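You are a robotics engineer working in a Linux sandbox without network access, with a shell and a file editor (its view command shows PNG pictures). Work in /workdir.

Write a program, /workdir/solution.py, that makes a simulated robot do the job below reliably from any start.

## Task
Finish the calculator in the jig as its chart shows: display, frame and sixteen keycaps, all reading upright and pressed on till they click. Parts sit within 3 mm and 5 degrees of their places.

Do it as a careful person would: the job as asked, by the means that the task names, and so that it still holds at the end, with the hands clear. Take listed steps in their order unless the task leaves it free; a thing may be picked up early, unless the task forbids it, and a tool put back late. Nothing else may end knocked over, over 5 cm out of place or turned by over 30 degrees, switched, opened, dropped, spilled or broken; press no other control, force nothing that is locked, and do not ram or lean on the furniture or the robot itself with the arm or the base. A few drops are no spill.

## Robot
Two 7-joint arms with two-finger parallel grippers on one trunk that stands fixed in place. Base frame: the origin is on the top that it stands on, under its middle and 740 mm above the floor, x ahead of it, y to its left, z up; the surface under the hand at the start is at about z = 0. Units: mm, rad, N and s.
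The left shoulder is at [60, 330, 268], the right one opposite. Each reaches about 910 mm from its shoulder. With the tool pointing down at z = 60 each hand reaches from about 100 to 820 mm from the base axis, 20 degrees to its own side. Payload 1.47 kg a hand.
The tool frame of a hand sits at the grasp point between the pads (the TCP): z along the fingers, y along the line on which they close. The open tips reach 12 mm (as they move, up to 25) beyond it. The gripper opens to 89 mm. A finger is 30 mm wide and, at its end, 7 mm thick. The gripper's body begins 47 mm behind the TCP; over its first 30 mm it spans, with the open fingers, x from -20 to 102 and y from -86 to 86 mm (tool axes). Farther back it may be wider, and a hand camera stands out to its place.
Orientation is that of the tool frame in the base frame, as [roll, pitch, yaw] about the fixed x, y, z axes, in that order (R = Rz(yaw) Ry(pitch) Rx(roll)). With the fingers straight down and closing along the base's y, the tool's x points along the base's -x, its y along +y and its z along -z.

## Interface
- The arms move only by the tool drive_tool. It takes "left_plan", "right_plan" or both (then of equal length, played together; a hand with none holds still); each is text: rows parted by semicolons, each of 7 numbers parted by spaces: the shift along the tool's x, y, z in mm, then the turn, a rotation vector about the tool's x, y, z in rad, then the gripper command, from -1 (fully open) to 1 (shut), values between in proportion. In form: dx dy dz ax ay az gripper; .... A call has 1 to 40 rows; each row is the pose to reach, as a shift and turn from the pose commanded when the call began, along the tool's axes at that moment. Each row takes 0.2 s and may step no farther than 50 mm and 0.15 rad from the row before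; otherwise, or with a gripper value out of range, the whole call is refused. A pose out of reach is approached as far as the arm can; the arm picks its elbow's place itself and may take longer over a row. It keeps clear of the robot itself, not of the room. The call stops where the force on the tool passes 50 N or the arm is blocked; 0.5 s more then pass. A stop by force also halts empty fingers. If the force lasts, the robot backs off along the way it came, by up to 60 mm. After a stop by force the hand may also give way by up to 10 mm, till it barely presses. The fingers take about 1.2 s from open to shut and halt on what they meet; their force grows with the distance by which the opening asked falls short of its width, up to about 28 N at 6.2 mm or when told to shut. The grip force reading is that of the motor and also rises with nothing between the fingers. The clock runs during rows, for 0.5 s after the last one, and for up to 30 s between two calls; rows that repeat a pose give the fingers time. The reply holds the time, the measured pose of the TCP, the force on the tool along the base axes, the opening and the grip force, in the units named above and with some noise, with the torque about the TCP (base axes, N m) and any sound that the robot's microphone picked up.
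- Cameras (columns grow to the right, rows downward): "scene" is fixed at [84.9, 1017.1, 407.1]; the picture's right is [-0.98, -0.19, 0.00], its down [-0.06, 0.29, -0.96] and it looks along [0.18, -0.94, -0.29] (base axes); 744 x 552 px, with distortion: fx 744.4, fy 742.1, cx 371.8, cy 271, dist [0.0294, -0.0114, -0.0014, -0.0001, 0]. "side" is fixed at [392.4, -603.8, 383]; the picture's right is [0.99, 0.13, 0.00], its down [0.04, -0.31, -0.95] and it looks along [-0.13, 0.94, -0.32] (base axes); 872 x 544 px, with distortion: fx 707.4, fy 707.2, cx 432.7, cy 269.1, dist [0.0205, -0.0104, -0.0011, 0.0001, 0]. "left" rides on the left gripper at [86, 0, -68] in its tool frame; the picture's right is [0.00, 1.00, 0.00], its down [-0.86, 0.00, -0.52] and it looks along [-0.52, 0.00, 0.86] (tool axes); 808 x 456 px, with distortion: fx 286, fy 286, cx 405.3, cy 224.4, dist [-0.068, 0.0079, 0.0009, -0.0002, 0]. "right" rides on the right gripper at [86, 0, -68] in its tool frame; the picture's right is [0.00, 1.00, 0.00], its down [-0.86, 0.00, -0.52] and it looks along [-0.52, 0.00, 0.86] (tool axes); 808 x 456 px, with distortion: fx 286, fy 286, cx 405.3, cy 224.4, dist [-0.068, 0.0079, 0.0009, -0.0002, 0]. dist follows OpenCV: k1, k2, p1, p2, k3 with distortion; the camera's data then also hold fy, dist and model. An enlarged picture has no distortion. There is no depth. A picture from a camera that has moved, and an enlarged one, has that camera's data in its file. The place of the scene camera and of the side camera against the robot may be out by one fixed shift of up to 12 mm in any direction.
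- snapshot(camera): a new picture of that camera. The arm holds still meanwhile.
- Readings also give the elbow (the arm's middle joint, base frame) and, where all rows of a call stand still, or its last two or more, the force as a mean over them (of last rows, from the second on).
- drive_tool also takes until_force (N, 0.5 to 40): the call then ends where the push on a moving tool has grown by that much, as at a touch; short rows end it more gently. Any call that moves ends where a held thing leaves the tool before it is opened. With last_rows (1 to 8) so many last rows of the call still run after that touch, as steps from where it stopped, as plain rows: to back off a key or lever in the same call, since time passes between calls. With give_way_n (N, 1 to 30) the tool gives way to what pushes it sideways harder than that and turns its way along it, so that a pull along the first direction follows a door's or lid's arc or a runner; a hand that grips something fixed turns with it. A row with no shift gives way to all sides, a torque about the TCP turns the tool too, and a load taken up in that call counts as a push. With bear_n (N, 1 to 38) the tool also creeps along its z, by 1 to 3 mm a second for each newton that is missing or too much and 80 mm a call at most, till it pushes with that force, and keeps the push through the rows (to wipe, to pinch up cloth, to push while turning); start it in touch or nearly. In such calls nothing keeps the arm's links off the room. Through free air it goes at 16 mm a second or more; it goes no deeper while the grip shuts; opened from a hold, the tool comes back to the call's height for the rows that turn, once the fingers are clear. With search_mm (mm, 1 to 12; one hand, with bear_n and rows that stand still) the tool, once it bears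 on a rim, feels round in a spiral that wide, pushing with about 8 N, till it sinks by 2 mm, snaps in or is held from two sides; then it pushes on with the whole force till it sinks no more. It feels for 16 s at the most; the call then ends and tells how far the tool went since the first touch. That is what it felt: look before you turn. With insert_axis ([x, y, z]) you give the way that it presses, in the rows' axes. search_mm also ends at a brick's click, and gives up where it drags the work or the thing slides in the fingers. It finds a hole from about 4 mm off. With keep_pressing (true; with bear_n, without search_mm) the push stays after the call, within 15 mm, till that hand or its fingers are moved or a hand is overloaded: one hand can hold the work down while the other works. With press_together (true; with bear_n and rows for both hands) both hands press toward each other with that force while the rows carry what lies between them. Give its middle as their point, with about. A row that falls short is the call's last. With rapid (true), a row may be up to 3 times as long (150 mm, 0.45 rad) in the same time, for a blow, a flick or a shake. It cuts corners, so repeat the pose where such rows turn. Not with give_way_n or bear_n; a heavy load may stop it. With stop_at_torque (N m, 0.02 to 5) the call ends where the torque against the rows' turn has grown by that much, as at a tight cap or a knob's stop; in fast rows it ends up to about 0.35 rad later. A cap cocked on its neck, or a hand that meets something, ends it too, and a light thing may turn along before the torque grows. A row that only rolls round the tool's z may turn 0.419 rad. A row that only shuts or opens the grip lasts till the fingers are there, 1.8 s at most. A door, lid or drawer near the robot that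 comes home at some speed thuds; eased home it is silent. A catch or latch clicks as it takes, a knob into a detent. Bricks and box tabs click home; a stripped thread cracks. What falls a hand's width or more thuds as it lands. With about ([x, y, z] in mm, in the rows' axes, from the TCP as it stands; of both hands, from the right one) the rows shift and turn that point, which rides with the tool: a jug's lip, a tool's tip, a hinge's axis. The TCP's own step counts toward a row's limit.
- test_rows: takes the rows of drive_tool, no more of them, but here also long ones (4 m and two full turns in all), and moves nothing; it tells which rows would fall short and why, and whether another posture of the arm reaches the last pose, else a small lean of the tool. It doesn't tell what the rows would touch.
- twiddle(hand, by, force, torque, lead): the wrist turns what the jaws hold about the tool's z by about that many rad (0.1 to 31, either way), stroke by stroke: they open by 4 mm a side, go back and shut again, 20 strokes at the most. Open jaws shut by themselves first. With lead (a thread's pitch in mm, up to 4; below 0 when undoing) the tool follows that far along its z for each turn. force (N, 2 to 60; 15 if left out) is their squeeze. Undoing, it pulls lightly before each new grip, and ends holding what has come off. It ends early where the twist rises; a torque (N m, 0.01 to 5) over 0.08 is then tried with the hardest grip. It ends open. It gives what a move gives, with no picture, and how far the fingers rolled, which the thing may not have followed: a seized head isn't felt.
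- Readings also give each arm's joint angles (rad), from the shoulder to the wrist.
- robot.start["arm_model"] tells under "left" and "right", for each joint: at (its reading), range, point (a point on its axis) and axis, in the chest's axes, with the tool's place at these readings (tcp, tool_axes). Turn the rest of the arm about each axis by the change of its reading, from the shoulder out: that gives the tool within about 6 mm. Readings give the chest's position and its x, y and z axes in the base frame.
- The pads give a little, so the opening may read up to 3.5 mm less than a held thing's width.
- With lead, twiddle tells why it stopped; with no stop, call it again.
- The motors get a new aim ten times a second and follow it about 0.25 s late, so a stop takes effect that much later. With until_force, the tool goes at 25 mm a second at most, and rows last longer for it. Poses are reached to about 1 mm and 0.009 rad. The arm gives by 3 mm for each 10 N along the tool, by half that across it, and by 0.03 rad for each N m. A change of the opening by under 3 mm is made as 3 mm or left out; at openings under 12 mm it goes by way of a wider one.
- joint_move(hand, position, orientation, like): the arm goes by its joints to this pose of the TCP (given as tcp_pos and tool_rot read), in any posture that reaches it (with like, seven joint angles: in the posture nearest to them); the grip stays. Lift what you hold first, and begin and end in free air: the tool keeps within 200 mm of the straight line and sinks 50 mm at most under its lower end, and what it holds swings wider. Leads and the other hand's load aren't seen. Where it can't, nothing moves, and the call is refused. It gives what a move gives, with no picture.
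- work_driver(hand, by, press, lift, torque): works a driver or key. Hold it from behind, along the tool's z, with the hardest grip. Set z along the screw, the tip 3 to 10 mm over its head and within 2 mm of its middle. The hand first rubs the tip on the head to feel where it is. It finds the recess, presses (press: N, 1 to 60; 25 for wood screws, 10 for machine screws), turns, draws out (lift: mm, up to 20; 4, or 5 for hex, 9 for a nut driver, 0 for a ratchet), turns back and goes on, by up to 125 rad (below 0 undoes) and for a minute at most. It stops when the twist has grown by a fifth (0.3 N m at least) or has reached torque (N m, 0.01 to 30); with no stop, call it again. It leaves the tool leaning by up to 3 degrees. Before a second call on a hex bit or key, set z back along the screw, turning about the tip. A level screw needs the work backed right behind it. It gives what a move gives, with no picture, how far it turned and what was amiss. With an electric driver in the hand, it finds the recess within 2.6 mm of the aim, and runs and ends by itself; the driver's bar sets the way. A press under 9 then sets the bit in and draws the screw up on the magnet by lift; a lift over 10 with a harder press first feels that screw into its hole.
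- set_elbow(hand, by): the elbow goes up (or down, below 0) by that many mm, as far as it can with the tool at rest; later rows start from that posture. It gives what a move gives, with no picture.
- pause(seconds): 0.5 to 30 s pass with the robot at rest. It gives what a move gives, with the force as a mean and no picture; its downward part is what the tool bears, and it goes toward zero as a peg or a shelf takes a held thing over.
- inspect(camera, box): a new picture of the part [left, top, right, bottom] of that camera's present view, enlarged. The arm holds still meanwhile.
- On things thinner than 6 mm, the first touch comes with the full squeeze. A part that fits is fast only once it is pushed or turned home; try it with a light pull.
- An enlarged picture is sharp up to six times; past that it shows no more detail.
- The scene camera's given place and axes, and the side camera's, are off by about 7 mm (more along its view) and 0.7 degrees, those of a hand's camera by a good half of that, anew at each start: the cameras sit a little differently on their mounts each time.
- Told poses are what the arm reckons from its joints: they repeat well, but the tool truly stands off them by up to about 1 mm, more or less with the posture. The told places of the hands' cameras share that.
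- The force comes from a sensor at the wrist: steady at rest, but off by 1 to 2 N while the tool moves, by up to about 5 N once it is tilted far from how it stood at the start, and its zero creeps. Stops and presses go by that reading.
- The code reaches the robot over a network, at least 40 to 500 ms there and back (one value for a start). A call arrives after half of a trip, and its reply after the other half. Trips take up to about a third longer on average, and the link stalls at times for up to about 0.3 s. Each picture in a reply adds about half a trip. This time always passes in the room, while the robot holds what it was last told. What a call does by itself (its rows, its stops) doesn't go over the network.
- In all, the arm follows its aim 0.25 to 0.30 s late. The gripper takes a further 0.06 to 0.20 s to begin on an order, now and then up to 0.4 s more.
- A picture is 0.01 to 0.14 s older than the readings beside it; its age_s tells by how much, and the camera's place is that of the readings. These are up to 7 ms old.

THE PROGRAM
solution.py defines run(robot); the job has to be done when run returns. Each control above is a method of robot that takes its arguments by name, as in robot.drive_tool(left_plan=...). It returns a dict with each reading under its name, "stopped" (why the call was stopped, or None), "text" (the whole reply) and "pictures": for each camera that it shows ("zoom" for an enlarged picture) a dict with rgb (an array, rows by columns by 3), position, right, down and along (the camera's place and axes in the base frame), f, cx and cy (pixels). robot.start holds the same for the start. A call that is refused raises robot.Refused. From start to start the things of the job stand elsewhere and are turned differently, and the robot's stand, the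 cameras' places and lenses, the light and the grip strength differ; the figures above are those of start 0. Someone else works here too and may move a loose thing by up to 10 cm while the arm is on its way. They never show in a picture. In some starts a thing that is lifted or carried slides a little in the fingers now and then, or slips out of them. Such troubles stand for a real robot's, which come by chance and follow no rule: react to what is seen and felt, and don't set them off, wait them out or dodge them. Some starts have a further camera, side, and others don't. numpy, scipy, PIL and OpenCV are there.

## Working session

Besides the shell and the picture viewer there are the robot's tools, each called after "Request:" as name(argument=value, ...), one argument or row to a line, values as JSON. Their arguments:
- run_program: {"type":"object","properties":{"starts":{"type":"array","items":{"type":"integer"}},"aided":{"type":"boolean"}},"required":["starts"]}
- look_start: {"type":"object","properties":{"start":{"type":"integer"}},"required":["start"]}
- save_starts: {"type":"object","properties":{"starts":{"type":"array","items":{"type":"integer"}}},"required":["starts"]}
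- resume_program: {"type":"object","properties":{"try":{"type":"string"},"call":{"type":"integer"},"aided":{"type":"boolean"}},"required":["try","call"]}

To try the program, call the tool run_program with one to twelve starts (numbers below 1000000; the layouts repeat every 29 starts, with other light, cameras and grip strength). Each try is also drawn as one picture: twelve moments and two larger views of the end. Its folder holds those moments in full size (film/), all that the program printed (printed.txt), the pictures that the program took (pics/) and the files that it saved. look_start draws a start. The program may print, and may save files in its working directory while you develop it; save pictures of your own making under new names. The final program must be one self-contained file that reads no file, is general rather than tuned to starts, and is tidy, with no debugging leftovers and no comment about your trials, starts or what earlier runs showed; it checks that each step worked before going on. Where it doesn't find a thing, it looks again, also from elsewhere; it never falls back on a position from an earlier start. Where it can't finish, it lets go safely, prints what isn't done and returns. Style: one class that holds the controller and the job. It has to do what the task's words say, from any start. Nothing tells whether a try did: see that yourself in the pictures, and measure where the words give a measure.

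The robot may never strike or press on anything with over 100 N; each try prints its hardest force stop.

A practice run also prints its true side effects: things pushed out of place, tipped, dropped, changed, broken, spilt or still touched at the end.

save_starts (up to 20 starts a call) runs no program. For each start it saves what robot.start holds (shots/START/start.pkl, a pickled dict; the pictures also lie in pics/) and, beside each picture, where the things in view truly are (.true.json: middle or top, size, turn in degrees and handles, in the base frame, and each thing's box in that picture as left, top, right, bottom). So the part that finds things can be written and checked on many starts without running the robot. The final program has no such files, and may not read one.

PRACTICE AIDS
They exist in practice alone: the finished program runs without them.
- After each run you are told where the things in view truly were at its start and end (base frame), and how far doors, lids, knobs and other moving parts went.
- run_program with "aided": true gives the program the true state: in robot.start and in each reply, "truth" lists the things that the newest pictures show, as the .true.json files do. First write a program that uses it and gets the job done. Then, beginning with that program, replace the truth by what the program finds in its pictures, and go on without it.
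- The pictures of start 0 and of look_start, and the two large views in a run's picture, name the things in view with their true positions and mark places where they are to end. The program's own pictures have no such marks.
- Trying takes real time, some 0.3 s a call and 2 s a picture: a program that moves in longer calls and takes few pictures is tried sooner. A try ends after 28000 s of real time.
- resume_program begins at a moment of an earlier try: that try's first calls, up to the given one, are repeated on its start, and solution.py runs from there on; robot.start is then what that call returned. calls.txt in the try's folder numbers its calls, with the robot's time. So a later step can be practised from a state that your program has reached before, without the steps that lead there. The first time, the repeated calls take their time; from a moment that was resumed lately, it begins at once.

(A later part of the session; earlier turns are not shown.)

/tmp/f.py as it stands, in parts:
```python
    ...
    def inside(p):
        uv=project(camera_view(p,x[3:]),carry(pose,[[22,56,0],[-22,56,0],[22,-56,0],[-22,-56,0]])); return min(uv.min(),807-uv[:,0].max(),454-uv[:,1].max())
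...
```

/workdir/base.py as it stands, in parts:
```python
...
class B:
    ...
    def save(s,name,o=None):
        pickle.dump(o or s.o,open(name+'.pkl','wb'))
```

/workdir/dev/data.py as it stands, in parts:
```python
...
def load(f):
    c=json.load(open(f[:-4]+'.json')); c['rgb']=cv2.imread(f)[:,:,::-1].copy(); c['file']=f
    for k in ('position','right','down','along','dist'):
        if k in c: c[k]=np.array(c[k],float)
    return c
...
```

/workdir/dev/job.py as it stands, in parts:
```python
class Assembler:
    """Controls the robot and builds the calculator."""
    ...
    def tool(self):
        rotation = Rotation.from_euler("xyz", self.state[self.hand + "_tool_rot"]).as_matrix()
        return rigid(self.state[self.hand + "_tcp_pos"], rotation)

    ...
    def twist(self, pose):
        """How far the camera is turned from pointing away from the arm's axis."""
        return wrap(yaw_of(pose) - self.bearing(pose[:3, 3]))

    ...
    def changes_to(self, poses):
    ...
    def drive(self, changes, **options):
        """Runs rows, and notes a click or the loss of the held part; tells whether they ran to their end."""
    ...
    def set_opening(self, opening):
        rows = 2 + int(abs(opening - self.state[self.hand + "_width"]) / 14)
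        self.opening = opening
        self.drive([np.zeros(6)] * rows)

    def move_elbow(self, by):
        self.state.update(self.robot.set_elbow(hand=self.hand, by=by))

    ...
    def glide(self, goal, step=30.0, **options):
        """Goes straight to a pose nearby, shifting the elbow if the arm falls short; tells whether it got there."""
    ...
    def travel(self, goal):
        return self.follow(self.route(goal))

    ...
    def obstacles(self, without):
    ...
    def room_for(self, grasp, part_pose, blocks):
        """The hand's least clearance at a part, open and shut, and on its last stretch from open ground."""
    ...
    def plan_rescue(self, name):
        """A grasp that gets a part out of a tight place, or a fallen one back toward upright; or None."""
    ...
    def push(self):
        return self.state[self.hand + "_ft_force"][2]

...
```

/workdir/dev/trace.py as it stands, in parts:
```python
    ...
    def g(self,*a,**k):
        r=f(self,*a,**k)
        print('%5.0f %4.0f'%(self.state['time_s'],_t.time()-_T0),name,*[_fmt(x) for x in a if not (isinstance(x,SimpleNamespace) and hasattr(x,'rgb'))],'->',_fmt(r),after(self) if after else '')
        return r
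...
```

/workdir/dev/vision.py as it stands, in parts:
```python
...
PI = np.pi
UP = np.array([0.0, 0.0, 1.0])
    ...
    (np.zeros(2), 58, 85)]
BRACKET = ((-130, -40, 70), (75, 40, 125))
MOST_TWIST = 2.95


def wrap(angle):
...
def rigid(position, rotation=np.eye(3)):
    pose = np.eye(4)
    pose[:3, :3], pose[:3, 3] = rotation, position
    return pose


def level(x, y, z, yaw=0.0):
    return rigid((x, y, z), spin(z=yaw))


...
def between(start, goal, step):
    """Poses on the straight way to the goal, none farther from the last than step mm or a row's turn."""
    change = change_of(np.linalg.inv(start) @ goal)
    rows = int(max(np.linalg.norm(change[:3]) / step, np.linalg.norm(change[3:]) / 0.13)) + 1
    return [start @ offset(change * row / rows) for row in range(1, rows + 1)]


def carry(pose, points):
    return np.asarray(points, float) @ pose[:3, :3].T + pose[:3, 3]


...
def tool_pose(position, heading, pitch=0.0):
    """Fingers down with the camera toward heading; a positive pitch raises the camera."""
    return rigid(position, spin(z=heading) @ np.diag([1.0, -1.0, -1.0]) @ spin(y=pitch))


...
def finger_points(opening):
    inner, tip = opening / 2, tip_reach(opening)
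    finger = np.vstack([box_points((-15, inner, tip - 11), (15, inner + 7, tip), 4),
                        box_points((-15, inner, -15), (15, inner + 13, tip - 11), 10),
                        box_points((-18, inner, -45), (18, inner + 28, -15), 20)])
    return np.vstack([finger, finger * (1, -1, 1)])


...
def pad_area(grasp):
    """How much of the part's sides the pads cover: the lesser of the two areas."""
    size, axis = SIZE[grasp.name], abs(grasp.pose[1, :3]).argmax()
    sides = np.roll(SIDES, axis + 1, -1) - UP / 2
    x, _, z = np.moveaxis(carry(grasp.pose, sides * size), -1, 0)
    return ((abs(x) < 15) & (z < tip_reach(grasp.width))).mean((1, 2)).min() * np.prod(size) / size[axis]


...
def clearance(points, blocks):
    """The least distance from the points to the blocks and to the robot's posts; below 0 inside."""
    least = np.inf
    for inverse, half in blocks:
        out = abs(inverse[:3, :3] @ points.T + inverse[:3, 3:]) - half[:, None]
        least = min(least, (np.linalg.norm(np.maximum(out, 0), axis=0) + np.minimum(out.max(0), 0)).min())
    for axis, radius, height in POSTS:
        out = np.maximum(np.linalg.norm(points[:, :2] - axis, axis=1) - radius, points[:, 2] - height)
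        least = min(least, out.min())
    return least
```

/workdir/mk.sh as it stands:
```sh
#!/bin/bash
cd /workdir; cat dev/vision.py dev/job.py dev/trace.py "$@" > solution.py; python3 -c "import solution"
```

```bash
cd /workdir && python3 - <<'E'
import json,glob,numpy as np
for f in sorted(glob.glob('runs/021_start7/pics/*.json')):
    if 'true' in f: continue
    d=json.load(open(f)); p=d.get('position')
    if p and np.hypot(p[0]-200,p[1]-420)<110: print(f[-14:],np.round(p),np.round(d['along'],2),round(d['f']))
E
```

```text
/000_left.json [248. 416. 414.] [ 0.52 -0.   -0.86] 286
1008_zoom.json [226. 472.  82.] [-0.6  -0.62 -0.51] 971
1027_zoom.json [165. 465. 218.] [ 0.51 -0.1  -0.85] 565
1034_zoom.json [227. 365. 217.] [ 0.14  0.5  -0.85] 589
1068_zoom.json [249. 445.  83.] [-0.74 -0.45 -0.5 ] 993
1087_zoom.json [228. 365. 218.] [ 0.14  0.49 -0.86] 600
1094_zoom.json [166. 463. 218.] [ 0.51 -0.09 -0.86] 566
1130_zoom.json [233. 478.  68.] [-0.65 -0.67 -0.36] 981
/517_zoom.json [228. 365. 217.] [ 0.14  0.5  -0.86] 596
/523_zoom.json [166. 465. 218.] [ 0.51 -0.09 -0.86] 561
/546_zoom.json [227. 472.  83.] [-0.6  -0.62 -0.5 ] 976
/566_zoom.json [166. 466. 219.] [ 0.51 -0.1  -0.85] 561
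/572_zoom.json [227. 365. 218.] [ 0.14  0.5  -0.85] 595
/609_zoom.json [227. 472.  84.] [-0.6  -0.62 -0.51] 976
/628_zoom.json [166. 464. 217.] [ 0.51 -0.1  -0.86] 555
/635_zoom.json [227. 364. 217.] [ 0.14  0.5  -0.85] 591
/673_zoom.json [227. 473.  84.] [-0.59 -0.62 -0.51] 981
/693_zoom.json [166. 464. 217.] [ 0.51 -0.1  -0.85] 559
/699_zoom.json [227. 365. 217.] [ 0.15  0.5  -0.85] 593
/757_zoom.json [232. 478.  68.] [-0.65 -0.67 -0.37] 985
/777_zoom.json [165. 465. 218.] [ 0.51 -0.1  -0.85] 558
/783_zoom.json [228. 366. 217.] [ 0.14  0.5  -0.85] 589
/819_zoom.json [227. 472.  83.] [-0.6  -0.62 -0.5 ] 980
/839_zoom.json [166. 464. 219.] [ 0.51 -0.1  -0.86] 566
/845_zoom.json [228. 365. 218.] [ 0.14  0.5  -0.86] 595
/882_zoom.json [232. 478.  67.] [-0.65 -0.67 -0.37] 981
/901_zoom.json [167. 464. 218.] [ 0.51 -0.1  -0.86] 560
/907_zoom.json [228. 365. 218.] [ 0.14  0.5  -0.86] 594
/945_zoom.json [227. 472.  83.] [-0.6  -0.62 -0.5 ] 976
/964_zoom.json [166. 466. 218.] [ 0.51 -0.1  -0.85] 564
/971_zoom.json [228. 365. 218.] [ 0.14  0.49 -0.86] 602
```

```bash
cd /workdir && python3 - <<'E'
from PIL import Image
import glob
fs=sorted(glob.glob('runs/021_start7/pics/*_zoom.png'),key=lambda f:int(f.split('/')[-1].split('_')[0]))
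sel=[f for f in fs if 510<int(f.split('/')[-1].split('_')[0])<550]
print(sel)
ims=[Image.open(f).convert('RGB') for f in sel[-4:]]
W=Image.new('RGB',(1600,1000))
for i,im in enumerate(ims):
    im.thumbnail((800,500)); W.paste(im,((i%2)*800,(i//2)*500))
W.save('/tmp/a.png')
E
```

```text
['runs/021_start7/pics/517_zoom.png', 'runs/021_start7/pics/519_zoom.png', 'runs/021_start7/pics/521_zoom.png', 'runs/021_start7/pics/523_zoom.png', 'runs/021_start7/pics/546_zoom.png']
```

View /tmp/a.png

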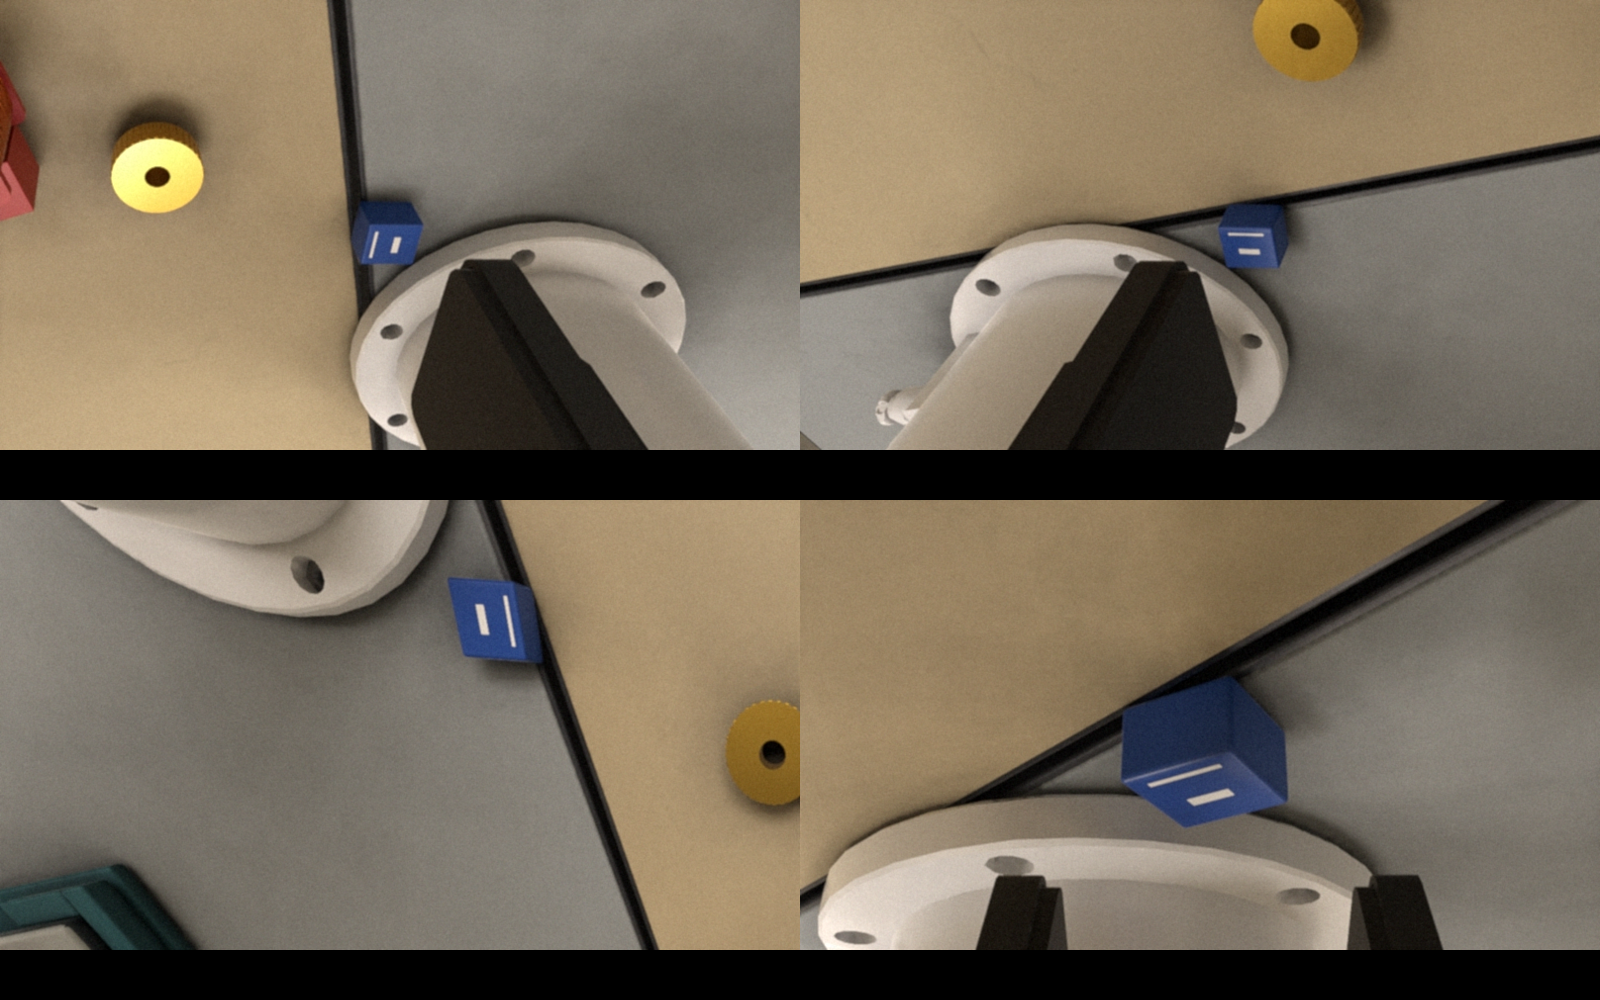

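```bash
cd /workdir && python3 - <<'E'
import re,glob,numpy as np
for f in sorted(glob.glob('runs/0[12]*/log.txt')):
    L=open(f).read().split('\n')
    for k,l in enumerate(L):
        m=re.search(r"drive.*<\[\s*([-\d.]+)\s+([-\d.]+)\s+([-\d.]+)\s*\] h([-\d.]+) p([-\d.]+)>.* w ([\d.]+) q (\[.*?\])",l)
        if m and 'until_force' in l and 'start7' not in f:
            x,y,z,h,p,w=map(float,m.groups()[:6]); r=np.hypot(x-60,y-330); b=np.arctan2(y-330,x-60)
            if r<125: print(f[5:17],'r%.0f b%.2f z%.0f tw%.2f p%.2f w%.0f'%(r,b,z,(h-b+np.pi)%(2*np.pi)-np.pi,p,w),m.group(7))
E
python3 - <<'E'
import pickle,glob,json,numpy as np
import sys
for s in range(29):
    T={}
    for f in glob.glob('/workdir/shots/%d/pics/*.true.json'%s):
        d=json.load(open(f))
        for t in (d if isinstance(d,list) else d.get('things',d)):
            try: T[t['name']]=t['centre']
            except Exception: pass
    o=[(round(np.hypot(c[0]-60,c[1]-330)),round(np.arctan2(c[1]-330,c[0]-60),2),n[:7]) for n,c in T.items() if 'keycap' in n or 'display' in n]
    print(s,len(o),sorted(o)[:3])
E
```

```text
015_start0/l r104 b-0.75 z31 tw-0.72 p-0.35 w30 [ 1.8 -1.2 -1.2  3.2 -1.1  1.5  0.3]
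016_start5/l r102 b-1.36 z30 tw0.46 p-0.35 w30 [ 1.9 -1.2 -1.3  3.2 -1.   1.4  0.9]
016_start5/l r104 b0.86 z30 tw0.12 p-0.35 w30 [-0.3 -0.9 -1.1  3.2 -0.8  1.2  0.6]
018_start0/l r104 b-0.76 z32 tw-0.70 p-0.35 w26 [ 1.8 -1.2 -1.2  3.2 -1.1  1.5  0.3]
018_start16/ r105 b1.06 z32 tw0.07 p-0.35 w26 [-0.5 -0.8 -1.   3.2 -0.7  1.1  0.5]
018_start16/ r89 b-1.23 z31 tw-0.17 p-0.65 w26 [ 1.7 -0.3 -0.4  3.  -0.2  1.   0.1]
018_start16/ r121 b-1.48 z32 tw0.56 p-0.35 w26 [ 1.8 -0.7 -0.9  3.2 -0.5  1.   0.7]
018_start16/ r110 b-0.04 z32 tw0.60 p-0.34 w26 [ 0.5 -1.  -1.2  3.2 -0.9  1.2  0.9]
018_start19/ r114 b0.01 z49 tw0.42 p-0.50 w26 [-0.4 -0.5  0.2  3.1  0.2  1.1  0.1]
018_start19/ r113 b-0.05 z52 tw0.23 p-0.50 w30 [-0.1 -0.5  0.1  3.   0.1  1.1  0. ]
018_start19/ r112 b-0.05 z52 tw0.22 p-0.50 w30 [-0.3 -0.5  0.3  3.   0.2  1.1 -0. ]
018_start19/ r113 b-0.05 z52 tw0.22 p-0.50 w30 [-0.2 -0.5  0.2  3.   0.1  1.1  0. ]
018_start19/ r112 b-0.05 z51 tw0.22 p-0.50 w31 [-0.4 -0.5  0.4  3.   0.3  1.1 -0.1]
018_start19/ r112 b-0.05 z52 tw0.22 p-0.49 w30 [-0.3 -0.5  0.3  3.   0.2  1.1 -0. ]
018_start19/ r112 b-0.05 z52 tw0.23 p-0.50 w30 [-0.1 -0.5  0.1  3.   0.1  1.1  0. ]
018_start19/ r108 b-0.09 z59 tw0.00 p-0.35 w33 [-0.2 -0.8  0.4  3.2  0.3  1.2 -0.2]
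018_start19/ r101 b-0.09 z30 tw0.01 p-0.50 w32 [ 0.3 -0.4 -0.3  3.1 -0.1  1.   0.1]
021_start19/ r106 b-0.04 z30 tw0.48 p-0.50 w26 [-0.6 -0.4  0.5  3.1  0.4  1.  -0.1]
021_start5/l r102 b-1.36 z32 tw0.46 p-0.35 w26 [ 1.9 -1.2 -1.3  3.2 -1.   1.4  0.9]
021_start5/l r104 b0.86 z32 tw0.12 p-0.35 w26 [-0.2 -1.  -1.2  3.1 -0.9  1.3  0.7]
0 16 [(99, np.float64(-0.69), 'four ke'), (129, np.float64(-0.92), 'seven k'), (134, np.float64(-0.33), 'three k')]
1 16 [(146, np.float64(0.1), 'six key'), (153, np.float64(-0.62), 'one key'), (182, np.float64(-0.25), 'nine ke')]
2 16 [(131, np.float64(1.16), 'one key'), (132, np.float64(-0.48), 'nine ke'), (198, np.float64(-0.28), 'three k')]
3 16 [(135, np.float64(0.96), 'clear k'), (140, np.float64(0.44), 'zero ke'), (174, np.float64(1.58), 'five ke')]
4 16 [(155, np.float64(-1.41), 'three k'), (163, np.float64(-1.02), 'zero ke'), (182, np.float64(-0.18), 'one key')]
5 16 [(96, np.float64(0.85), 'divide '), (187, np.float64(0.84), 'seven k'), (210, np.float64(-0.76), 'equals ')]
6 16 [(105, np.float64(1.02), 'seven k'), (134, np.float64(-0.37), 'minus k'), (141, np.float64(-1.18), 'clear k')]
7 16 [(88, np.float64(0.55), 'minus k'), (154, np.float64(-0.35), 'seven k'), (183, np.float64(-1.48), 'three k')]
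8 16 [(123, np.float64(-1.41), 'two key'), (160, np.float64(-0.19), 'clear k'), (221, np.float64(-1.36), 'one key')]
9 16 [(138, np.float64(0.91), 'times k'), (179, np.float64(1.11), 'two key'), (189, np.float64(0.11), 'divide ')]
10 16 [(132, np.float64(0.24), 'five ke'), (140, np.float64(-0.26), 'zero ke'), (158, np.float64(-1.54), 'six key')]
11 16 [(125, np.float64(-1.16), 'four ke'), (126, np.float64(-0.67), 'nine ke'), (137, np.float64(-0.07), 'zero ke')]
12 16 [(123, np.float64(-0.49), 'minus k'), (152, np.float64(-1.59), 'six key'), (171, np.float64(-0.04), 'three k')]
13 16 [(112, np.float64(-0.86), 'two key'), (184, np.float64(-0.93), 'eight k'), (243, np.float64(-1.35), 'divide ')]
14 16 [(106, np.float64(-0.41), 'five ke'), (160, np.float64(0.11), 'display'), (165, np.float64(-0.5), 'three k')]
15 16 [(102, np.float64(1.07), 'seven k'), (121, np.float64(-0.37), 'four ke'), (159, np.float64(-0.68), 'nine ke')]
16 16 [(76, np.float64(-1.2), 'minus k'), (97, np.float64(1.05), 'one key'), (104, np.float64(-0.08), 'zero ke')]
17 16 [(112, np.float64(-0.04), 'clear k'), (138, np.float64(0.41), 'three k'), (139, np.float64(-0.53), 'five ke')]
18 16 [(108, np.float64(0.96), 'zero ke'), (137, np.float64(0.31), 'five ke'), (174, np.float64(-0.58), 'times k')]
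19 16 [(97, np.float64(-0.1), 'two key'), (165, np.float64(0.36), 'three k'), (178, np.float64(-1.12), 'display')]
20 16 [(125, np.float64(0.04), 'minus k'), (149, np.float64(-1.08), 'six key'), (151, np.float64(-0.62), 'seven k')]
21 16 [(170, np.float64(-0.76), 'nine ke'), (175, np.float64(0.62), 'five ke'), (197, np.float64(0.97), 'seven k')]
22 16 [(163, np.float64(-0.87), 'eight k'), (204, np.float64(-1.17), 'display'), (217, np.float64(-0.31), 'four ke')]
23 16 [(99, np.float64(-1.19), 'nine ke'), (111, np.float64(-0.51), 'minus k'), (140, np.float64(-0.05), 'two key')]
24 16 [(98, np.float64(-1.11), 'eight k'), (119, np.float64(0.06), 'divide '), (147, np.float64(-0.81), 'nine ke')]
25 16 [(120, np.float64(-1.31), 'times k'), (133, np.float64(-0.47), 'two key'), (140, np.float64(0.97), 'minus k')]
26 16 [(103, np.float64(0.29), 'divide '), (111, np.float64(-0.53), 'minus k'), (124, np.float64(-0.12), 'zero ke')]
27 16 [(128, np.float64(-1.5), 'minus k'), (154, np.float64(-0.59), 'times k'), (207, np.float64(-1.71), 'five ke')]
28 16 [(100, np.float64(0.78), 'eight k'), (155, np.float64(0.09), 'six key'), (180, np.float64(1.29), 'times k')]
```

```bash
cd /workdir && cat > dev/x_map.py <<'E'

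def _build(s):
    s.hand='right'; s.glide(rigid((0, 0, max(0, 330 - s.tool()[2, 3]))) @ s.tool()); s.travel(tool_pose((300, -480, 340), 0.5)); s.hand='left'
    s.travel(tool_pose((300,330,200),0)); s.opening=26
    def at(r,b,z,tw=0,p=0): return tool_pose((60+r*np.cos(b),330+r*np.sin(b),z),b+tw,p)
    def go(g,st=10): s.drive(s.changes_to(between(s.tool(),g,st))[:40])
    for b in (-1.2,-0.6,0,0.6,1.2):
        s.travel(at(225,b,100)); s.move_elbow(300)
        for p,tw in ((-0.35,0),(-0.5,0),(-0.65,0),(-0.5,0.6),(-0.5,-0.6)):
            out=[]
            s.travel(at(150,b,100,tw,p)); 
            for z in (90,70,55,42,32):
                go(at(135,b,z,tw,p),15)
                go(at(70,b,z,tw,p),5)
                t=s.tool(); out.append('z%.0f r%.0f q4 %.2f%s'%(t[2,3],np.hypot(t[0,3]-60,t[1,3]-330),s.state['left_joint angles'][3],'!' if s.state['stopped'] else ''))
                go(at(135,b,z,tw,p),15)
            go(at(150,b,100,tw,p),15)
            print('CASE',b,p,tw,' | '.join(out))
Assembler.run=_build
E
./mk.sh dev/x_map.py
```

```text
(no output)
```

Request:
run_program(
  starts=[21],
)

```text
start 21: the program ran to its end; ended at 717 s after 446 calls; force stops 0; side effects: none; picture: runs/023_start21/film.png
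truly, at the start (base frame, mm): display module middle [474.0, 442.0, 6.0], turned -95.0 degrees; display frame middle [114.0, 130.0, 7.0], turned 159.0 degrees; seven keycap middle [172.0, 492.0, 7.0], turned 40.0 degrees; eight keycap middle [282.0, 88.0, 7.0], turned 81.0 degrees; nine keycap middle [183.0, 212.0, 7.0], turned -127.0 degrees; divide keycap middle [343.0, 67.0, 7.0], turned 124.0 degrees; four keycap middle [402.0, 90.0, 7.0], turned -52.0 degrees; five keycap middle [202.0, 432.0, 7.0], turned -119.0 degrees; six keycap middle [415.0, 425.0, 7.0], turned 100.0 degrees; times keycap middle [323.0, 390.0, 7.0], turned 162.0 degrees; one keycap middle [208.0, 72.0, 7.0], turned 162.0 degrees; two keycap middle [286.0, 447.0, 7.0], turned 108.0 degrees; three keycap middle [393.0, 531.0, 7.0], turned 22.0 degrees; minus keycap middle [256.0, 498.0, 7.0], turned -107.0 degrees; clear keycap middle [260.0, 409.0, 7.0], turned 177.0 degrees; zero keycap middle [377.0, 399.0, 7.0], turned -85.0 degrees
truly, at the end (base frame, mm): display module middle [474.0, 442.0, 6.0], turned -95.0 degrees; display frame middle [114.0, 130.0, 7.0], turned 159.0 degrees; seven keycap middle [172.0, 492.0, 7.0], turned 40.0 degrees; eight keycap middle [282.0, 88.0, 7.0], turned 81.0 degrees; nine keycap middle [183.0, 212.0, 7.0], turned -127.0 degrees; divide keycap middle [343.0, 67.0, 7.0], turned 124.0 degrees; four keycap middle [402.0, 90.0, 7.0], turned -52.0 degrees; five keycap middle [202.0, 432.0, 7.0], turned -119.0 degrees; six keycap middle [415.0, 425.0, 7.0], turned 100.0 degrees; times keycap middle [323.0, 390.0, 7.0], turned 162.0 degrees; one keycap middle [208.0, 72.0, 7.0], turned 162.0 degrees; two keycap middle [286.0, 447.0, 7.0], turned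 108.0 degrees; three keycap middle [393.0, 531.0, 7.0], turned 22.0 degrees; minus keycap middle [256.0, 498.0, 7.0], turned -107.0 degrees; clear keycap middle [260.0, 409.0, 7.0], turned 177.0 degrees; zero keycap middle [377.0, 399.0, 7.0], turned -85.0 degrees
```

```bash
cd /workdir && grep CASE runs/023_start21/log.txt
```

```text
CASE -1.2 -0.35 0 z90 r98 q4 3.15 | z70 r104 q4 3.16 | z55 r97 q4 3.16 | z41 r93 q4 3.16 | z32 r88 q4 3.16
CASE -1.2 -0.5 0 z90 r100 q4 2.95 | z70 r99 q4 2.97 | z55 r100 q4 2.98 | z42 r96 q4 3.00 | z32 r90 q4 3.02
CASE -1.2 -0.65 0 z90 r102 q4 2.84 | z70 r101 q4 2.85 | z55 r102 q4 2.86 | z42 r100 q4 2.87 | z32 r92 q4 2.89
CASE -1.2 -0.5 0.6 z90 r105 q4 2.97 | z70 r105 q4 3.00 | z55 r105 q4 3.00 | z42 r102 q4 3.02 | z32 r98 q4 3.03
CASE -1.2 -0.5 -0.6 z90 r103 q4 2.97 | z70 r104 q4 2.99 | z55 r103 q4 3.00 | z42 r100 q4 3.02 | z32 r95 q4 3.04
CASE -0.6 -0.35 0 z90 r105 q4 3.13 | z70 r105 q4 3.16 | z54 r104 q4 3.16 | z42 r101 q4 3.16 | z32 r97 q4 3.16
CASE -0.6 -0.5 0 z90 r107 q4 2.96 | z70 r107 q4 2.98 | z54 r108 q4 3.00 | z42 r104 q4 3.01 | z32 r98 q4 3.03
CASE -0.6 -0.65 0 z90 r109 q4 2.86 | z70 r109 q4 2.88 | z55 r110 q4 2.89 | z42 r107 q4 2.90 | z32 r100 q4 2.92
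CASE -0.6 -0.5 0.6 z90 r113 q4 2.99 | z70 r113 q4 3.02 | z55 r113 q4 3.03 | z42 r110 q4 3.04 | z32 r106 q4 3.06
CASE -0.6 -0.5 -0.6 z90 r113 q4 2.98 | z70 r113 q4 3.01 | z56 r114 q4 3.01 | z42 r109 q4 3.03 | z30 r115 q4 3.03!
CASE 0 -0.35 0 z90 r106 q4 3.12 | z69 r106 q4 3.15 | z55 r106 q4 3.16 | z42 r103 q4 3.16 | z32 r99 q4 3.16
CASE 0 -0.5 0 z90 r109 q4 2.96 | z70 r109 q4 2.99 | z55 r109 q4 3.00 | z42 r106 q4 3.02 | z32 r100 q4 3.05
CASE 0 -0.65 0 z90 r111 q4 2.87 | z70 r111 q4 2.88 | z55 r111 q4 2.89 | z43 r109 q4 2.90 | z32 r102 q4 2.93
CASE 0 -0.5 0.6 z90 r117 q4 3.00 | z70 r117 q4 3.01 | z55 r117 q4 3.03 | z42 r114 q4 3.04 | z32 r110 q4 3.06
CASE 0 -0.5 -0.6 z90 r117 q4 2.97 | z70 r117 q4 3.00 | z55 r116 q4 3.01 | z42 r114 q4 3.03 | z32 r109 q4 3.04
CASE 0.6 -0.35 0 z90 r104 q4 3.12 | z70 r105 q4 3.16 | z55 r104 q4 3.16 | z42 r101 q4 3.16 | z32 r97 q4 3.16
CASE 0.6 -0.5 0 z90 r107 q4 2.96 | z70 r107 q4 2.99 | z55 r107 q4 3.00 | z42 r104 q4 3.01 | z32 r98 q4 3.04
CASE 0.6 -0.65 0 z90 r109 q4 2.86 | z70 r109 q4 2.88 | z55 r109 q4 2.89 | z42 r107 q4 2.90 | z32 r100 q4 2.92
CASE 0.6 -0.5 0.6 z90 r113 q4 3.00 | z70 r113 q4 3.02 | z55 r113 q4 3.03 | z42 r110 q4 3.05 | z32 r104 q4 3.07
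CASE 0.6 -0.5 -0.6 z90 r113 q4 2.98 | z70 r113 q4 3.00 | z55 r113 q4 3.02 | z42 r111 q4 3.03 | z32 r106 q4 3.05
CASE 1.2 -0.35 0 z90 r97 q4 3.15 | z70 r97 q4 3.16 | z55 r97 q4 3.16 | z41 r93 q4 3.16 | z32 r94 q4 3.16
CASE 1.2 -0.5 0 z90 r100 q4 2.97 | z70 r100 q4 3.00 | z55 r99 q4 3.01 | z42 r96 q4 3.03 | z32 r90 q4 3.05
CASE 1.2 -0.65 0 z90 r102 q4 2.88 | z70 r102 q4 2.89 | z55 r101 q4 2.90 | z42 r101 q4 2.91 | z32 r92 q4 2.93
CASE 1.2 -0.5 0.6 z90 r104 q4 3.01 | z70 r104 q4 3.04 | z55 r103 q4 3.05 | z42 r100 q4 3.06 | z32 r94 q4 3.09
CASE 1.2 -0.5 -0.6 z90 r106 q4 3.00 | z70 r105 q4 3.02 | z55 r104 q4 3.03 | z42 r102 q4 3.05 | z32 r99 q4 3.06
```

```bash
cd /workdir && cat > /tmp/fitk.py <<'E'
import re,numpy as np,sys
sys.path.insert(0,'/workdir/dev')
from vision import *
D=[]
for l in open('runs/023_start21/log.txt'):
    if l.startswith('CASE'):
        w=l.split(); b,p,tw=map(float,w[1:4])
        for z,r,q,e in re.findall(r'z(\d+) r(\d+) q4 ([\d.]+)(!?)',l):
            if float(q)<3.155 and not e: D.append((b,p,tw,float(z),float(r)))
P=[carry(tool_pose((60+r*np.cos(b),330+r*np.sin(b),z),b+tw,p),finger_points(26)) for b,p,tw,z,r in D]
def res(x):
    return [np.linalg.norm(np.c_[q[:,0]-x[0],q[:,1]-330,np.minimum(q[:,2]-x[1],0)],axis=1).min()-x[2] for q in P]
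o=least_squares(res,[74,50,70]); print(o.x,np.round(o.fun,0).reshape(-1)[:200],np.std(o.fun))
for tw in (0,0.6,-0.6):
  print(tw,np.mean([f for f,d in zip(o.fun,D) if d[2]==tw]))
for z in (90,70,55,42,32): print(z,np.mean([f for f,d in zip(o.fun,D) if abs(d[3]-z)<3]))
E
python3 /tmp/fitk.py
```

```text
[76.79031969 51.14223371 68.13188504] [ 1.  1. -0.  2.  1. -0.  1. -0.  1.  2. -2. -0. -0. -0. -2. -5. -1.  0.
  0.  1. -0.  0.  0.  0.  2.  1. -0.  0.  0.  1.  1. -2. -1. -1. -0. -2.
 -3.  0.  0.  2.  0. -0. -0.  0.  0.  1.  1.  0.  0.  0.  1.  1. -1.  0.
  0.  1.  0. -1.  0.  0. -0.  0. -2. -1.  0.  0.  1.  1. -0.  0.  0.  0.
  1. -2.  0.  0.  1.  1. -1. -1. -1. -0. -1. -3.  0.  1.  1.  1.  1. -0.
  1.  1.  0.  3. -2.  0.  0.  0.  1. -1.  1. -0. -1. -2. -4.] 1.1693725693308823
0 0.36353041148068144
0.6 -0.42997646991381827
-0.6 -0.40034547052666863
90 0.17913253478797914
70 0.053216490144706086
55 0.6340071370034245
42 0.5805900908852856
32 -1.5730423272673606
```

```bash
cd /workdir && grep -h -B9 "press_on_top" runs/*/log.txt | sed 's/ q \[.*elb [0-9.]*//; s/, .insert_axis.: \[[^]]*\]//' | cut -c1-170; cat runs/018_*/log.txt runs/021_*/log.txt | grep -E "snap" | grep -v bear_n | cut -c1-200 | head
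```

```text
  586      ..drive 2  <[295.2 327.9  55.9] h-1.57 p-0.00> F [-0.2, -0.2, 0.2] w 21.6 ['stops so far: 1, the hardest at 50 N']
  587      ..drive 3  <[293.8 327.4  84.4] h-1.57 p-0.00> F [-0.3, -0.1, -0.2] w 21.6 ['stops so far: 1, the hardest at 50 N']
  589      ..drive 3  <[293.9 327.4  84.4] h-1.57 p-0.00> F [-0.1, -0.3, -0.3] w 5.0 ['stops so far: 1, the hardest at 50 N']
  590      ..drive 2  <[295.4 327.4  70.7] h-1.58 p-0.00> F [-0.1, -0.1, 0.2] w 5.0 ['stops so far: 1, the hardest at 50 N']
  592      ..drive 3 {'bear_n': 32} <[297.  327.3  62.4] h-1.58 p-0.00> F [-9.0, -0.5, 26.5] w 0.0 ['heard: snap', 'stops so far: 1, the hardest at 50 N']
  593      ..drive 1  <[296.5 327.2  62.7] h-1.58 p-0.00> F [0.0, -0.1, 5.2] w 0.0 ['stops so far: 1, the hardest at 50 N']
  593  569 bear_down 32 0.2 -> None (array([296.5, 327.2,  62.7]), True)
  594      STOPPED <[294.5 327.4  78.5] h-1.58 p-0.00> stopped in row 3 (left hand): the held thing left the tool; the commanded pose is now the measured one
  594      ..drive 3  <[294.5 327.4  78.5] h-1.58 p-0.00> F [-0.5, -0.3, 0.1] w 4.0 ['stops so far: 1, the hardest at 50 N', 'stopped in row 3 (left hand): the held thing
  594  569 press_on_top G(- w19.0 [ 0.27  0.21 16.67] r-0.00/-0.2) <[294.7 327.6  54.7] h-1.57 p-0.00> -> True 
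  352      ..drive 2  <[323.6 212.2  56. ] h1.56 p-0.01> F [0.1, -0.1, 0.0] w 22.1 q [ 0.8 -0.3 -0.4  2.9 -0.2  0.5  2.1] elb 562.9 ['heard: snap']
  497      ..drive 1  <[294.4 127.8  55.6] h1.57 p-0.00> F [-2.8, -0.3, 5.0] w 18.7 q [ 0.9 -0.2 -0.2  2.8 -0.1  0.5  2.4] elb 566.0 ['heard: snap']
```

```bash
cd /workdir && cat > dev/x_pop.py <<'E'

def _build(s):
    s.board=level(258.41,119.95,0,0.0005); s.opening=0
    def say(t): print('>>',t,s.tool()[:3,3].round(1),s.state['left_ft_force'],s.state['left_wrist_torque'],s.state['left_width'],[l for l in s.state['text'].split('\n') if 'heard' in l])
    def truth():
        o=s.robot.snapshot(camera='left'); print('>>    ',[(t['centre'],t.get('turn'),t.get('tilt')) for t in o['truth'] if t['name'].startswith('six')])
    say('start'); idle=s.push()
    def press(f=12):
        down = s.tool()[:3, :3].T @ -UP
        s.drive([np.zeros(6)] * 3, bear_n=f, insert_axis=[float(v) for v in down]); say('press')
        s.drive(s.changes_to([rigid(0.3 * (s.push() - idle) * UP) @ s.tool()])); say('unload')
    press(); home=tool_pose((273.4,105.8,55),-PI/2)
    for yaw,op in ((0,5),(0.09,5),(0.15,5),(-0.09,0),(0.25,0),(0.09,12)):
        for k in range(8):
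            s.drive([np.array([0,0,-0.7,0,0,0.])]*2); 
            if 'pop' in s.state['text']: break
        say('pulled %d'%k)
        s.drive([np.array([0,0,0.7*k,0,0,yaw/2]),np.array([0,0,0.7*k,0,0,yaw])]); say('turned')
        s.set_opening(24); say('open')
        s.glide(rigid(24*UP)@home,12); truth()
        s.set_opening(op); s.glide(rigid(14*UP)@home,10)
        press(25); s.glide(rigid(24*UP)@home,12); say('up'); truth()
        s.set_opening(26); s.glide(home,5); s.set_opening(0); say('grip')
    s.set_opening(24); s.glide(rigid(24*UP)@home,12)
Assembler.run=_build
E
./mk.sh dev/x_pop.py
```

```text
(no output)
```

Request:
resume_program(
  try="021_start7",
  call=204,
  aided=true,
)

```text
start 7: the program ran to its end; ended at 457 s after 147 calls; force stops 1, the hardest at 50 N; side effects: none; picture: runs/024_start7/film.png
truly, at the start (base frame, mm): display module middle [415.0, 295.0, 6.0], turned 94.0 degrees; display frame middle [413.0, -98.0, 7.0], turned -93.0 degrees; seven keycap middle [205.0, 277.0, 7.0], turned -112.0 degrees; eight keycap middle [291.0, -93.0, 7.0], turned -103.0 degrees; nine keycap middle [311.0, -39.0, 7.0], turned -176.0 degrees; divide keycap middle [184.0, -102.0, 7.0], turned 75.0 degrees; four keycap middle [291.0, 4.0, 7.0], turned 174.0 degrees; five keycap middle [326.0, 283.0, 7.0], turned -25.0 degrees; six keycap middle [213.0, -17.0, 7.0], turned 7.0 degrees; times keycap middle [249.0, -57.0, 7.0], turned -98.0 degrees; one keycap middle [153.0, -56.0, 7.0], turned -160.0 degrees; two keycap middle [251.0, 347.0, 7.0], turned 116.0 degrees; three keycap middle [77.0, 148.0, 7.0], turned -159.0 degrees; minus keycap middle [135.0, 376.0, 7.0], turned 166.0 degrees; clear keycap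 middle [107.0, 87.0, 7.0], turned 157.0 degrees; zero keycap middle [430.0, 64.0, 7.0], turned 9.0 degrees
truly, at the end (base frame, mm): display module middle [357.0, 120.0, 27.0], turned -90.0 degrees; display frame middle [357.0, 120.0, 28.0], turned 90.0 degrees; seven keycap middle [301.0, 162.0, 32.0], turned -90.0 degrees; eight keycap middle [301.0, 134.0, 32.0], turned -90.0 degrees; nine keycap middle [301.0, 106.0, 32.0], turned -90.0 degrees; divide keycap middle [301.0, 78.0, 32.0], turned -90.0 degrees; four keycap middle [272.0, 162.0, 32.0], turned -90.0 degrees; five keycap middle [272.0, 134.0, 32.0], turned -90.0 degrees; six keycap middle [272.0, 106.0, 32.0], turned -90.0 degrees; times keycap middle [249.0, -57.0, 7.0], turned -98.0 degrees; one keycap middle [153.0, -56.0, 7.0], turned -160.0 degrees; two keycap middle [251.0, 347.0, 7.0], turned 116.0 degrees; three keycap middle [77.0, 148.0, 7.0], turned -159.0 degrees; minus keycap middle [135.0, 376.0, 7.0], turned 166.0 degrees; clear keycap middle [107.0, 87.0, 7.0], turned 157.0 degrees; zero keycap middle [430.0, 64.0, 7.0], turned 9.0 degrees
```

```bash
cd /workdir && grep ">>" $(ls -d runs/*_start7 | tail -1)/log.txt | cut -c1-160
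```

```text
>> start [273.2 105.7  63. ] [0.0, 0.4, -0.3] [-0.05, -0.01, 0.0] 18.9 []
>> press [273.2 105.6  55.1] [-6.2, 6.5, 18.8] [0.09, -0.13, -0.03] 18.9 ['heard: snap']
>> unload [273.1 105.7  55.2] [1.3, 0.2, 2.2] [-0.03, -0.19, -0.05] 18.9 []
>> pulled 0 [273.3 105.8  56. ] [-0.8, 0.5, 3.8] [0.07, 0.01, 0.01] 18.9 ['heard: pop']
>> turned [273.4 105.9  56. ] [-0.1, 0.7, 1.7] [-0.07, -0.06, 0.01] 18.9 []
>> open [273.1 105.9  55.8] [-1.1, 0.5, 3.0] [-0.03, -0.05, 0.02] 23.4 []
>>     [([273.0, 106.0, 33.0], None, 0)]
>> press [273.3 104.   62.3] [-8.5, 5.8, 25.7] [0.04, 0.22, 0.01] 0.0 ['heard: snap']
>> unload [273.3 104.1  62.6] [-2.3, -0.3, 5.9] [-0.12, 0.05, -0.01] 0.0 []
>> up [273.5 107.2  76.8] [-0.3, 0.4, 0.0] [-0.06, -0.04, 0.0] 3.8 []
>>     [([273.0, 106.0, 32.0], None, 0)]
>> grip [272.8 105.3  55. ] [-1.5, 3.6, 17.1] [-0.08, -0.35, 0.08] 19.2 []
>> pulled 7 [272.5 105.3  55.1] [4.0, -0.9, -2.1] [-0.14, -0.44, 0.04] 18.9 []
>> turned [272.8 106.1  55.2] [-1.8, 4.3, 15.1] [-0.04, -0.42, 1.0] 19.2 []
>> open [272.4 106.2  55.4] [-1.1, 1.0, 0.7] [-0.08, -0.07, 0.02] 24.1 []
>>     [([273.0, 106.0, 32.0], None, 0)]
>> press [273.8 104.9  62.2] [-8.3, 4.1, 26.4] [0.06, 0.23, 0.02] 0.0 []
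>> unload [273.7 104.9  62.5] [0.5, 0.5, 3.5] [-0.05, 0.01, 0.01] 0.0 []
>> up [273.1 107.   77.8] [-0.4, 0.5, -0.1] [-0.07, -0.06, 0.01] 3.8 []
>>     [([273.0, 106.0, 32.0], None, 0)]
>> grip [273.6 103.1  55.5] [-3.2, 0.7, 5.3] [-0.08, -0.11, 0.02] 18.9 []
>> pulled 7 [273.2 103.3  58.8] [-0.6, 0.5, -3.3] [-0.13, -0.01, 0.0] 18.9 []
>> turned [273.1 103.4  56. ] [-3.9, -0.2, 1.7] [-0.1, -0.02, 0.85] 20.3 []
>> open [274.  103.1  55.4] [-1.8, 1.9, 2.5] [-0.09, -0.02, 0.08] 24.1 []
>>     [([273.0, 106.0, 32.0], None, 0)]
>> press [274.2 104.4  62. ] [-8.4, 5.3, 26.7] [0.07, 0.15, 0.02] 0.0 []
>> unload [274.1 104.5  62.3] [0.6, -0.5, 1.7] [-0.09, -0.06, 0.01] 0.0 []
>> up [272.3 106.9  77.2] [-0.2, 0.1, -0.4] [-0.01, -0.02, 0.0] 3.5 []
>>     [([273.0, 106.0, 32.0], None, 0)]
>> grip [273.2 105.8  55.7] [0.0, 0.5, 2.2] [-0.1, -0.01, 0.02] 18.9 []
>> pulled 7 [272.6 106.1  59.7] [0.3, 0.8, -3.1] [-0.15, 0.06, 0.03] 18.9 []
>> turned [273.3 106.1  56. ] [0.3, 1.9, -0.1] [-0.07, 0.08, -0.78] 19.2 []
>> open [273.  105.9  55.9] [-1.7, -0.4, 0.0] [-0.1, 0.01, -0.02] 24.1 []
>>     [([273.0, 106.0, 32.0], None, 0)]
>> press [273.7 105.9  62.2] [-10.0, 10.9, 31.9] [0.15, 0.24, 0.02] 0.0 []
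>> unload [273.1 106.5  62.3] [0.1, 0.6, 1.2] [-0.14, -0.04, 0.01] 0.0 []
>> up [273.1 105.   79.6] [0.1, 0.5, 0.2] [-0.1, 0.02, 0.0] 0.0 []
>>     [([273.0, 106.0, 32.0], None, 0)]
>> grip [272.8 105.1  55.1] [-1.2, 3.7, 17.6] [0.0, -0.37, 0.01] 18.9 []
>> pulled 7 [272.5 104.9  55.3] [5.9, -0.7, 0.3] [-0.09, -0.46, -0.02] 18.9 []
>> turned [272.8 107.   55.3] [-2.0, 5.9, 19.1] [0.05, -0.25, 1.13] 22.0 []
>> open [272.5 107.3  55.2] [-2.0, 8.6, 19.3] [0.05, -0.44, 0.89] 23.1 []
>>     [([273.0, 106.0, 32.0], None, 0)]
>> press [274.3 105.5  62.2] [-7.6, 5.1, 26.7] [0.01, 0.21, 0.01] 0.0 []
>> unload [274.2 105.6  62.5] [0.5, 0.3, 3.3] [-0.15, 0.01, 0.01] 0.0 []
>> up [272.4 105.2  77.5] [-0.2, 0.1, -0.2] [-0.05, -0.03, 0.01] 0.0 []
>>     [([273.0, 106.0, 32.0], None, 0)]
>> grip [273.5 105.8  55.5] [-0.9, 0.9, 3.3] [-0.05, 0.0, 0.0] 18.9 []
>> pulled 7 [273.5 105.7  59.6] [0.1, 1.3, -3.1] [-0.11, 0.06, -0.01] 18.9 []
>> turned [273.  106.4  55.5] [-4.2, 2.3, 1.8] [-0.11, 0.01, 0.79] 19.2 []
>> open [273.  106.3  55.9] [-2.0, -0.4, 0.6] [-0.16, 0.01, 0.0] 24.1 []
>>     [([273.0, 106.0, 32.0], None, 0)]
>> press [274.  105.3  63.2] [-7.1, 5.5, 27.7] [0.07, 0.17, 0.0] 8.4 []
>> unload [273.2 105.6  63.4] [-0.5, 0.7, 1.0] [-0.08, -0.03, 0.02] 11.9 []
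>> up [273.3 106.   79. ] [-0.1, 1.0, 0.1] [-0.15, -0.02, 0.0] 11.9 []
>>     [([273.0, 106.0, 32.0], None, 0)]
>> grip [272.7 105.3  55.1] [3.3, 5.3, 26.4] [-0.14, -0.54, 0.06] 18.9 []
```

```bash
cd /workdir && cp dev/job.py dev/job_v2.py && cp dev/vision.py dev/vision_v2.py && python3 - <<'E'
import re
v=open('dev/vision.py').read()
v=v.replace('''BRACKET = ((-130, -40, 70), (75, 40, 125))
''','''BRACKET = ((-130, -40, 70), (75, 40, 125))
# The left arm keeps its hand out of an upright capsule round its base: the lower sphere's middle and radius.
KEPT_CLEAR = ((77, 330, 51), 65)
''')
v=v.replace('''    """The least distance from the points to the blocks and to the robot's posts; below 0 inside."""
    least = np.inf
''','''    """The least distance from the points to the blocks and to the robot itself; below 0 inside."""
    least = np.linalg.norm(np.minimum(points - KEPT_CLEAR[0], (np.inf, np.inf, 0)), axis=1).min() - KEPT_CLEAR[1]
''')
open('dev/vision.py','w').write(v)
E
cat > /tmp/t_near.py <<'E'
import sys,time
src=open('/workdir/dev/vision.py').read()+open('/workdir/dev/job.py').read()
exec(src)
def mk(board=(258.5,120)):
    s=Assembler(SimpleNamespace(start={})); s.board=level(*board,0); s.chart=s.board@level(224,0,0); s.reaches=lambda t,m=0:True
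    return s
def show(s,n,p):
    s.loose={n:p}; t=time.time(); g=s.plan_rescue(n)
    if g is None: print('None'); return
    tool=p@np.linalg.inv(g.pose); r=np.hypot(*(tool[:2,3]-(60,330)))
    print('r%.0f z%.0f tw%.2f p%.2f w%.1f area %.0f room %.1f  %.1fs'%(r,tool[2,3],s.twist(tool),np.arcsin(tool[2,0]),g.width,pad_area(g),s.room_for(g,p,s.obstacles(n)),time.time()-t))
s=mk()
for r,b,rel in ((88,0.55,0.79),(76,-1.2,0.17),(97,-0.1,0.45),(90,0,0),(90,0,0.4),(90,0,0.79),(84,0,0),(84,0,0.79),(78,0.8,0.4)):
    print(r,b,rel,end=': '); show(s,'-',level(60+r*np.cos(b),330+r*np.sin(b),13,b+rel))
E
python3 /tmp/t_near.py
```

```text
88 0.55 0.79: r100 z30 tw0.23 p-0.50 w26.0 area 43 room 4.7  8.1s
76 -1.2 0.17: r88 z30 tw-0.08 p-0.50 w23.3 area 63 room 2.0  7.6s
97 -0.1 0.45: r108 z30 tw0.40 p-0.50 w19.0 area 85 room 4.3  8.8s
90 0 0: r102 z30 tw0.00 p-0.50 w19.0 area 85 room 5.1  8.7s
90 0 0.4: r102 z30 tw0.12 p-0.50 w23.3 area 63 room 3.9  8.5s
90 0 0.79: r102 z30 tw-0.23 p-0.50 w26.0 area 43 room 2.3  8.3s
84 0 0: r102 z30 tw0.00 p-0.50 w19.0 area 38 room 5.1  8.4s
84 0 0.79: None
78 0.8 0.4: r95 z30 tw0.33 p-0.50 w19.0 area 38 room 2.7  8.2s
```

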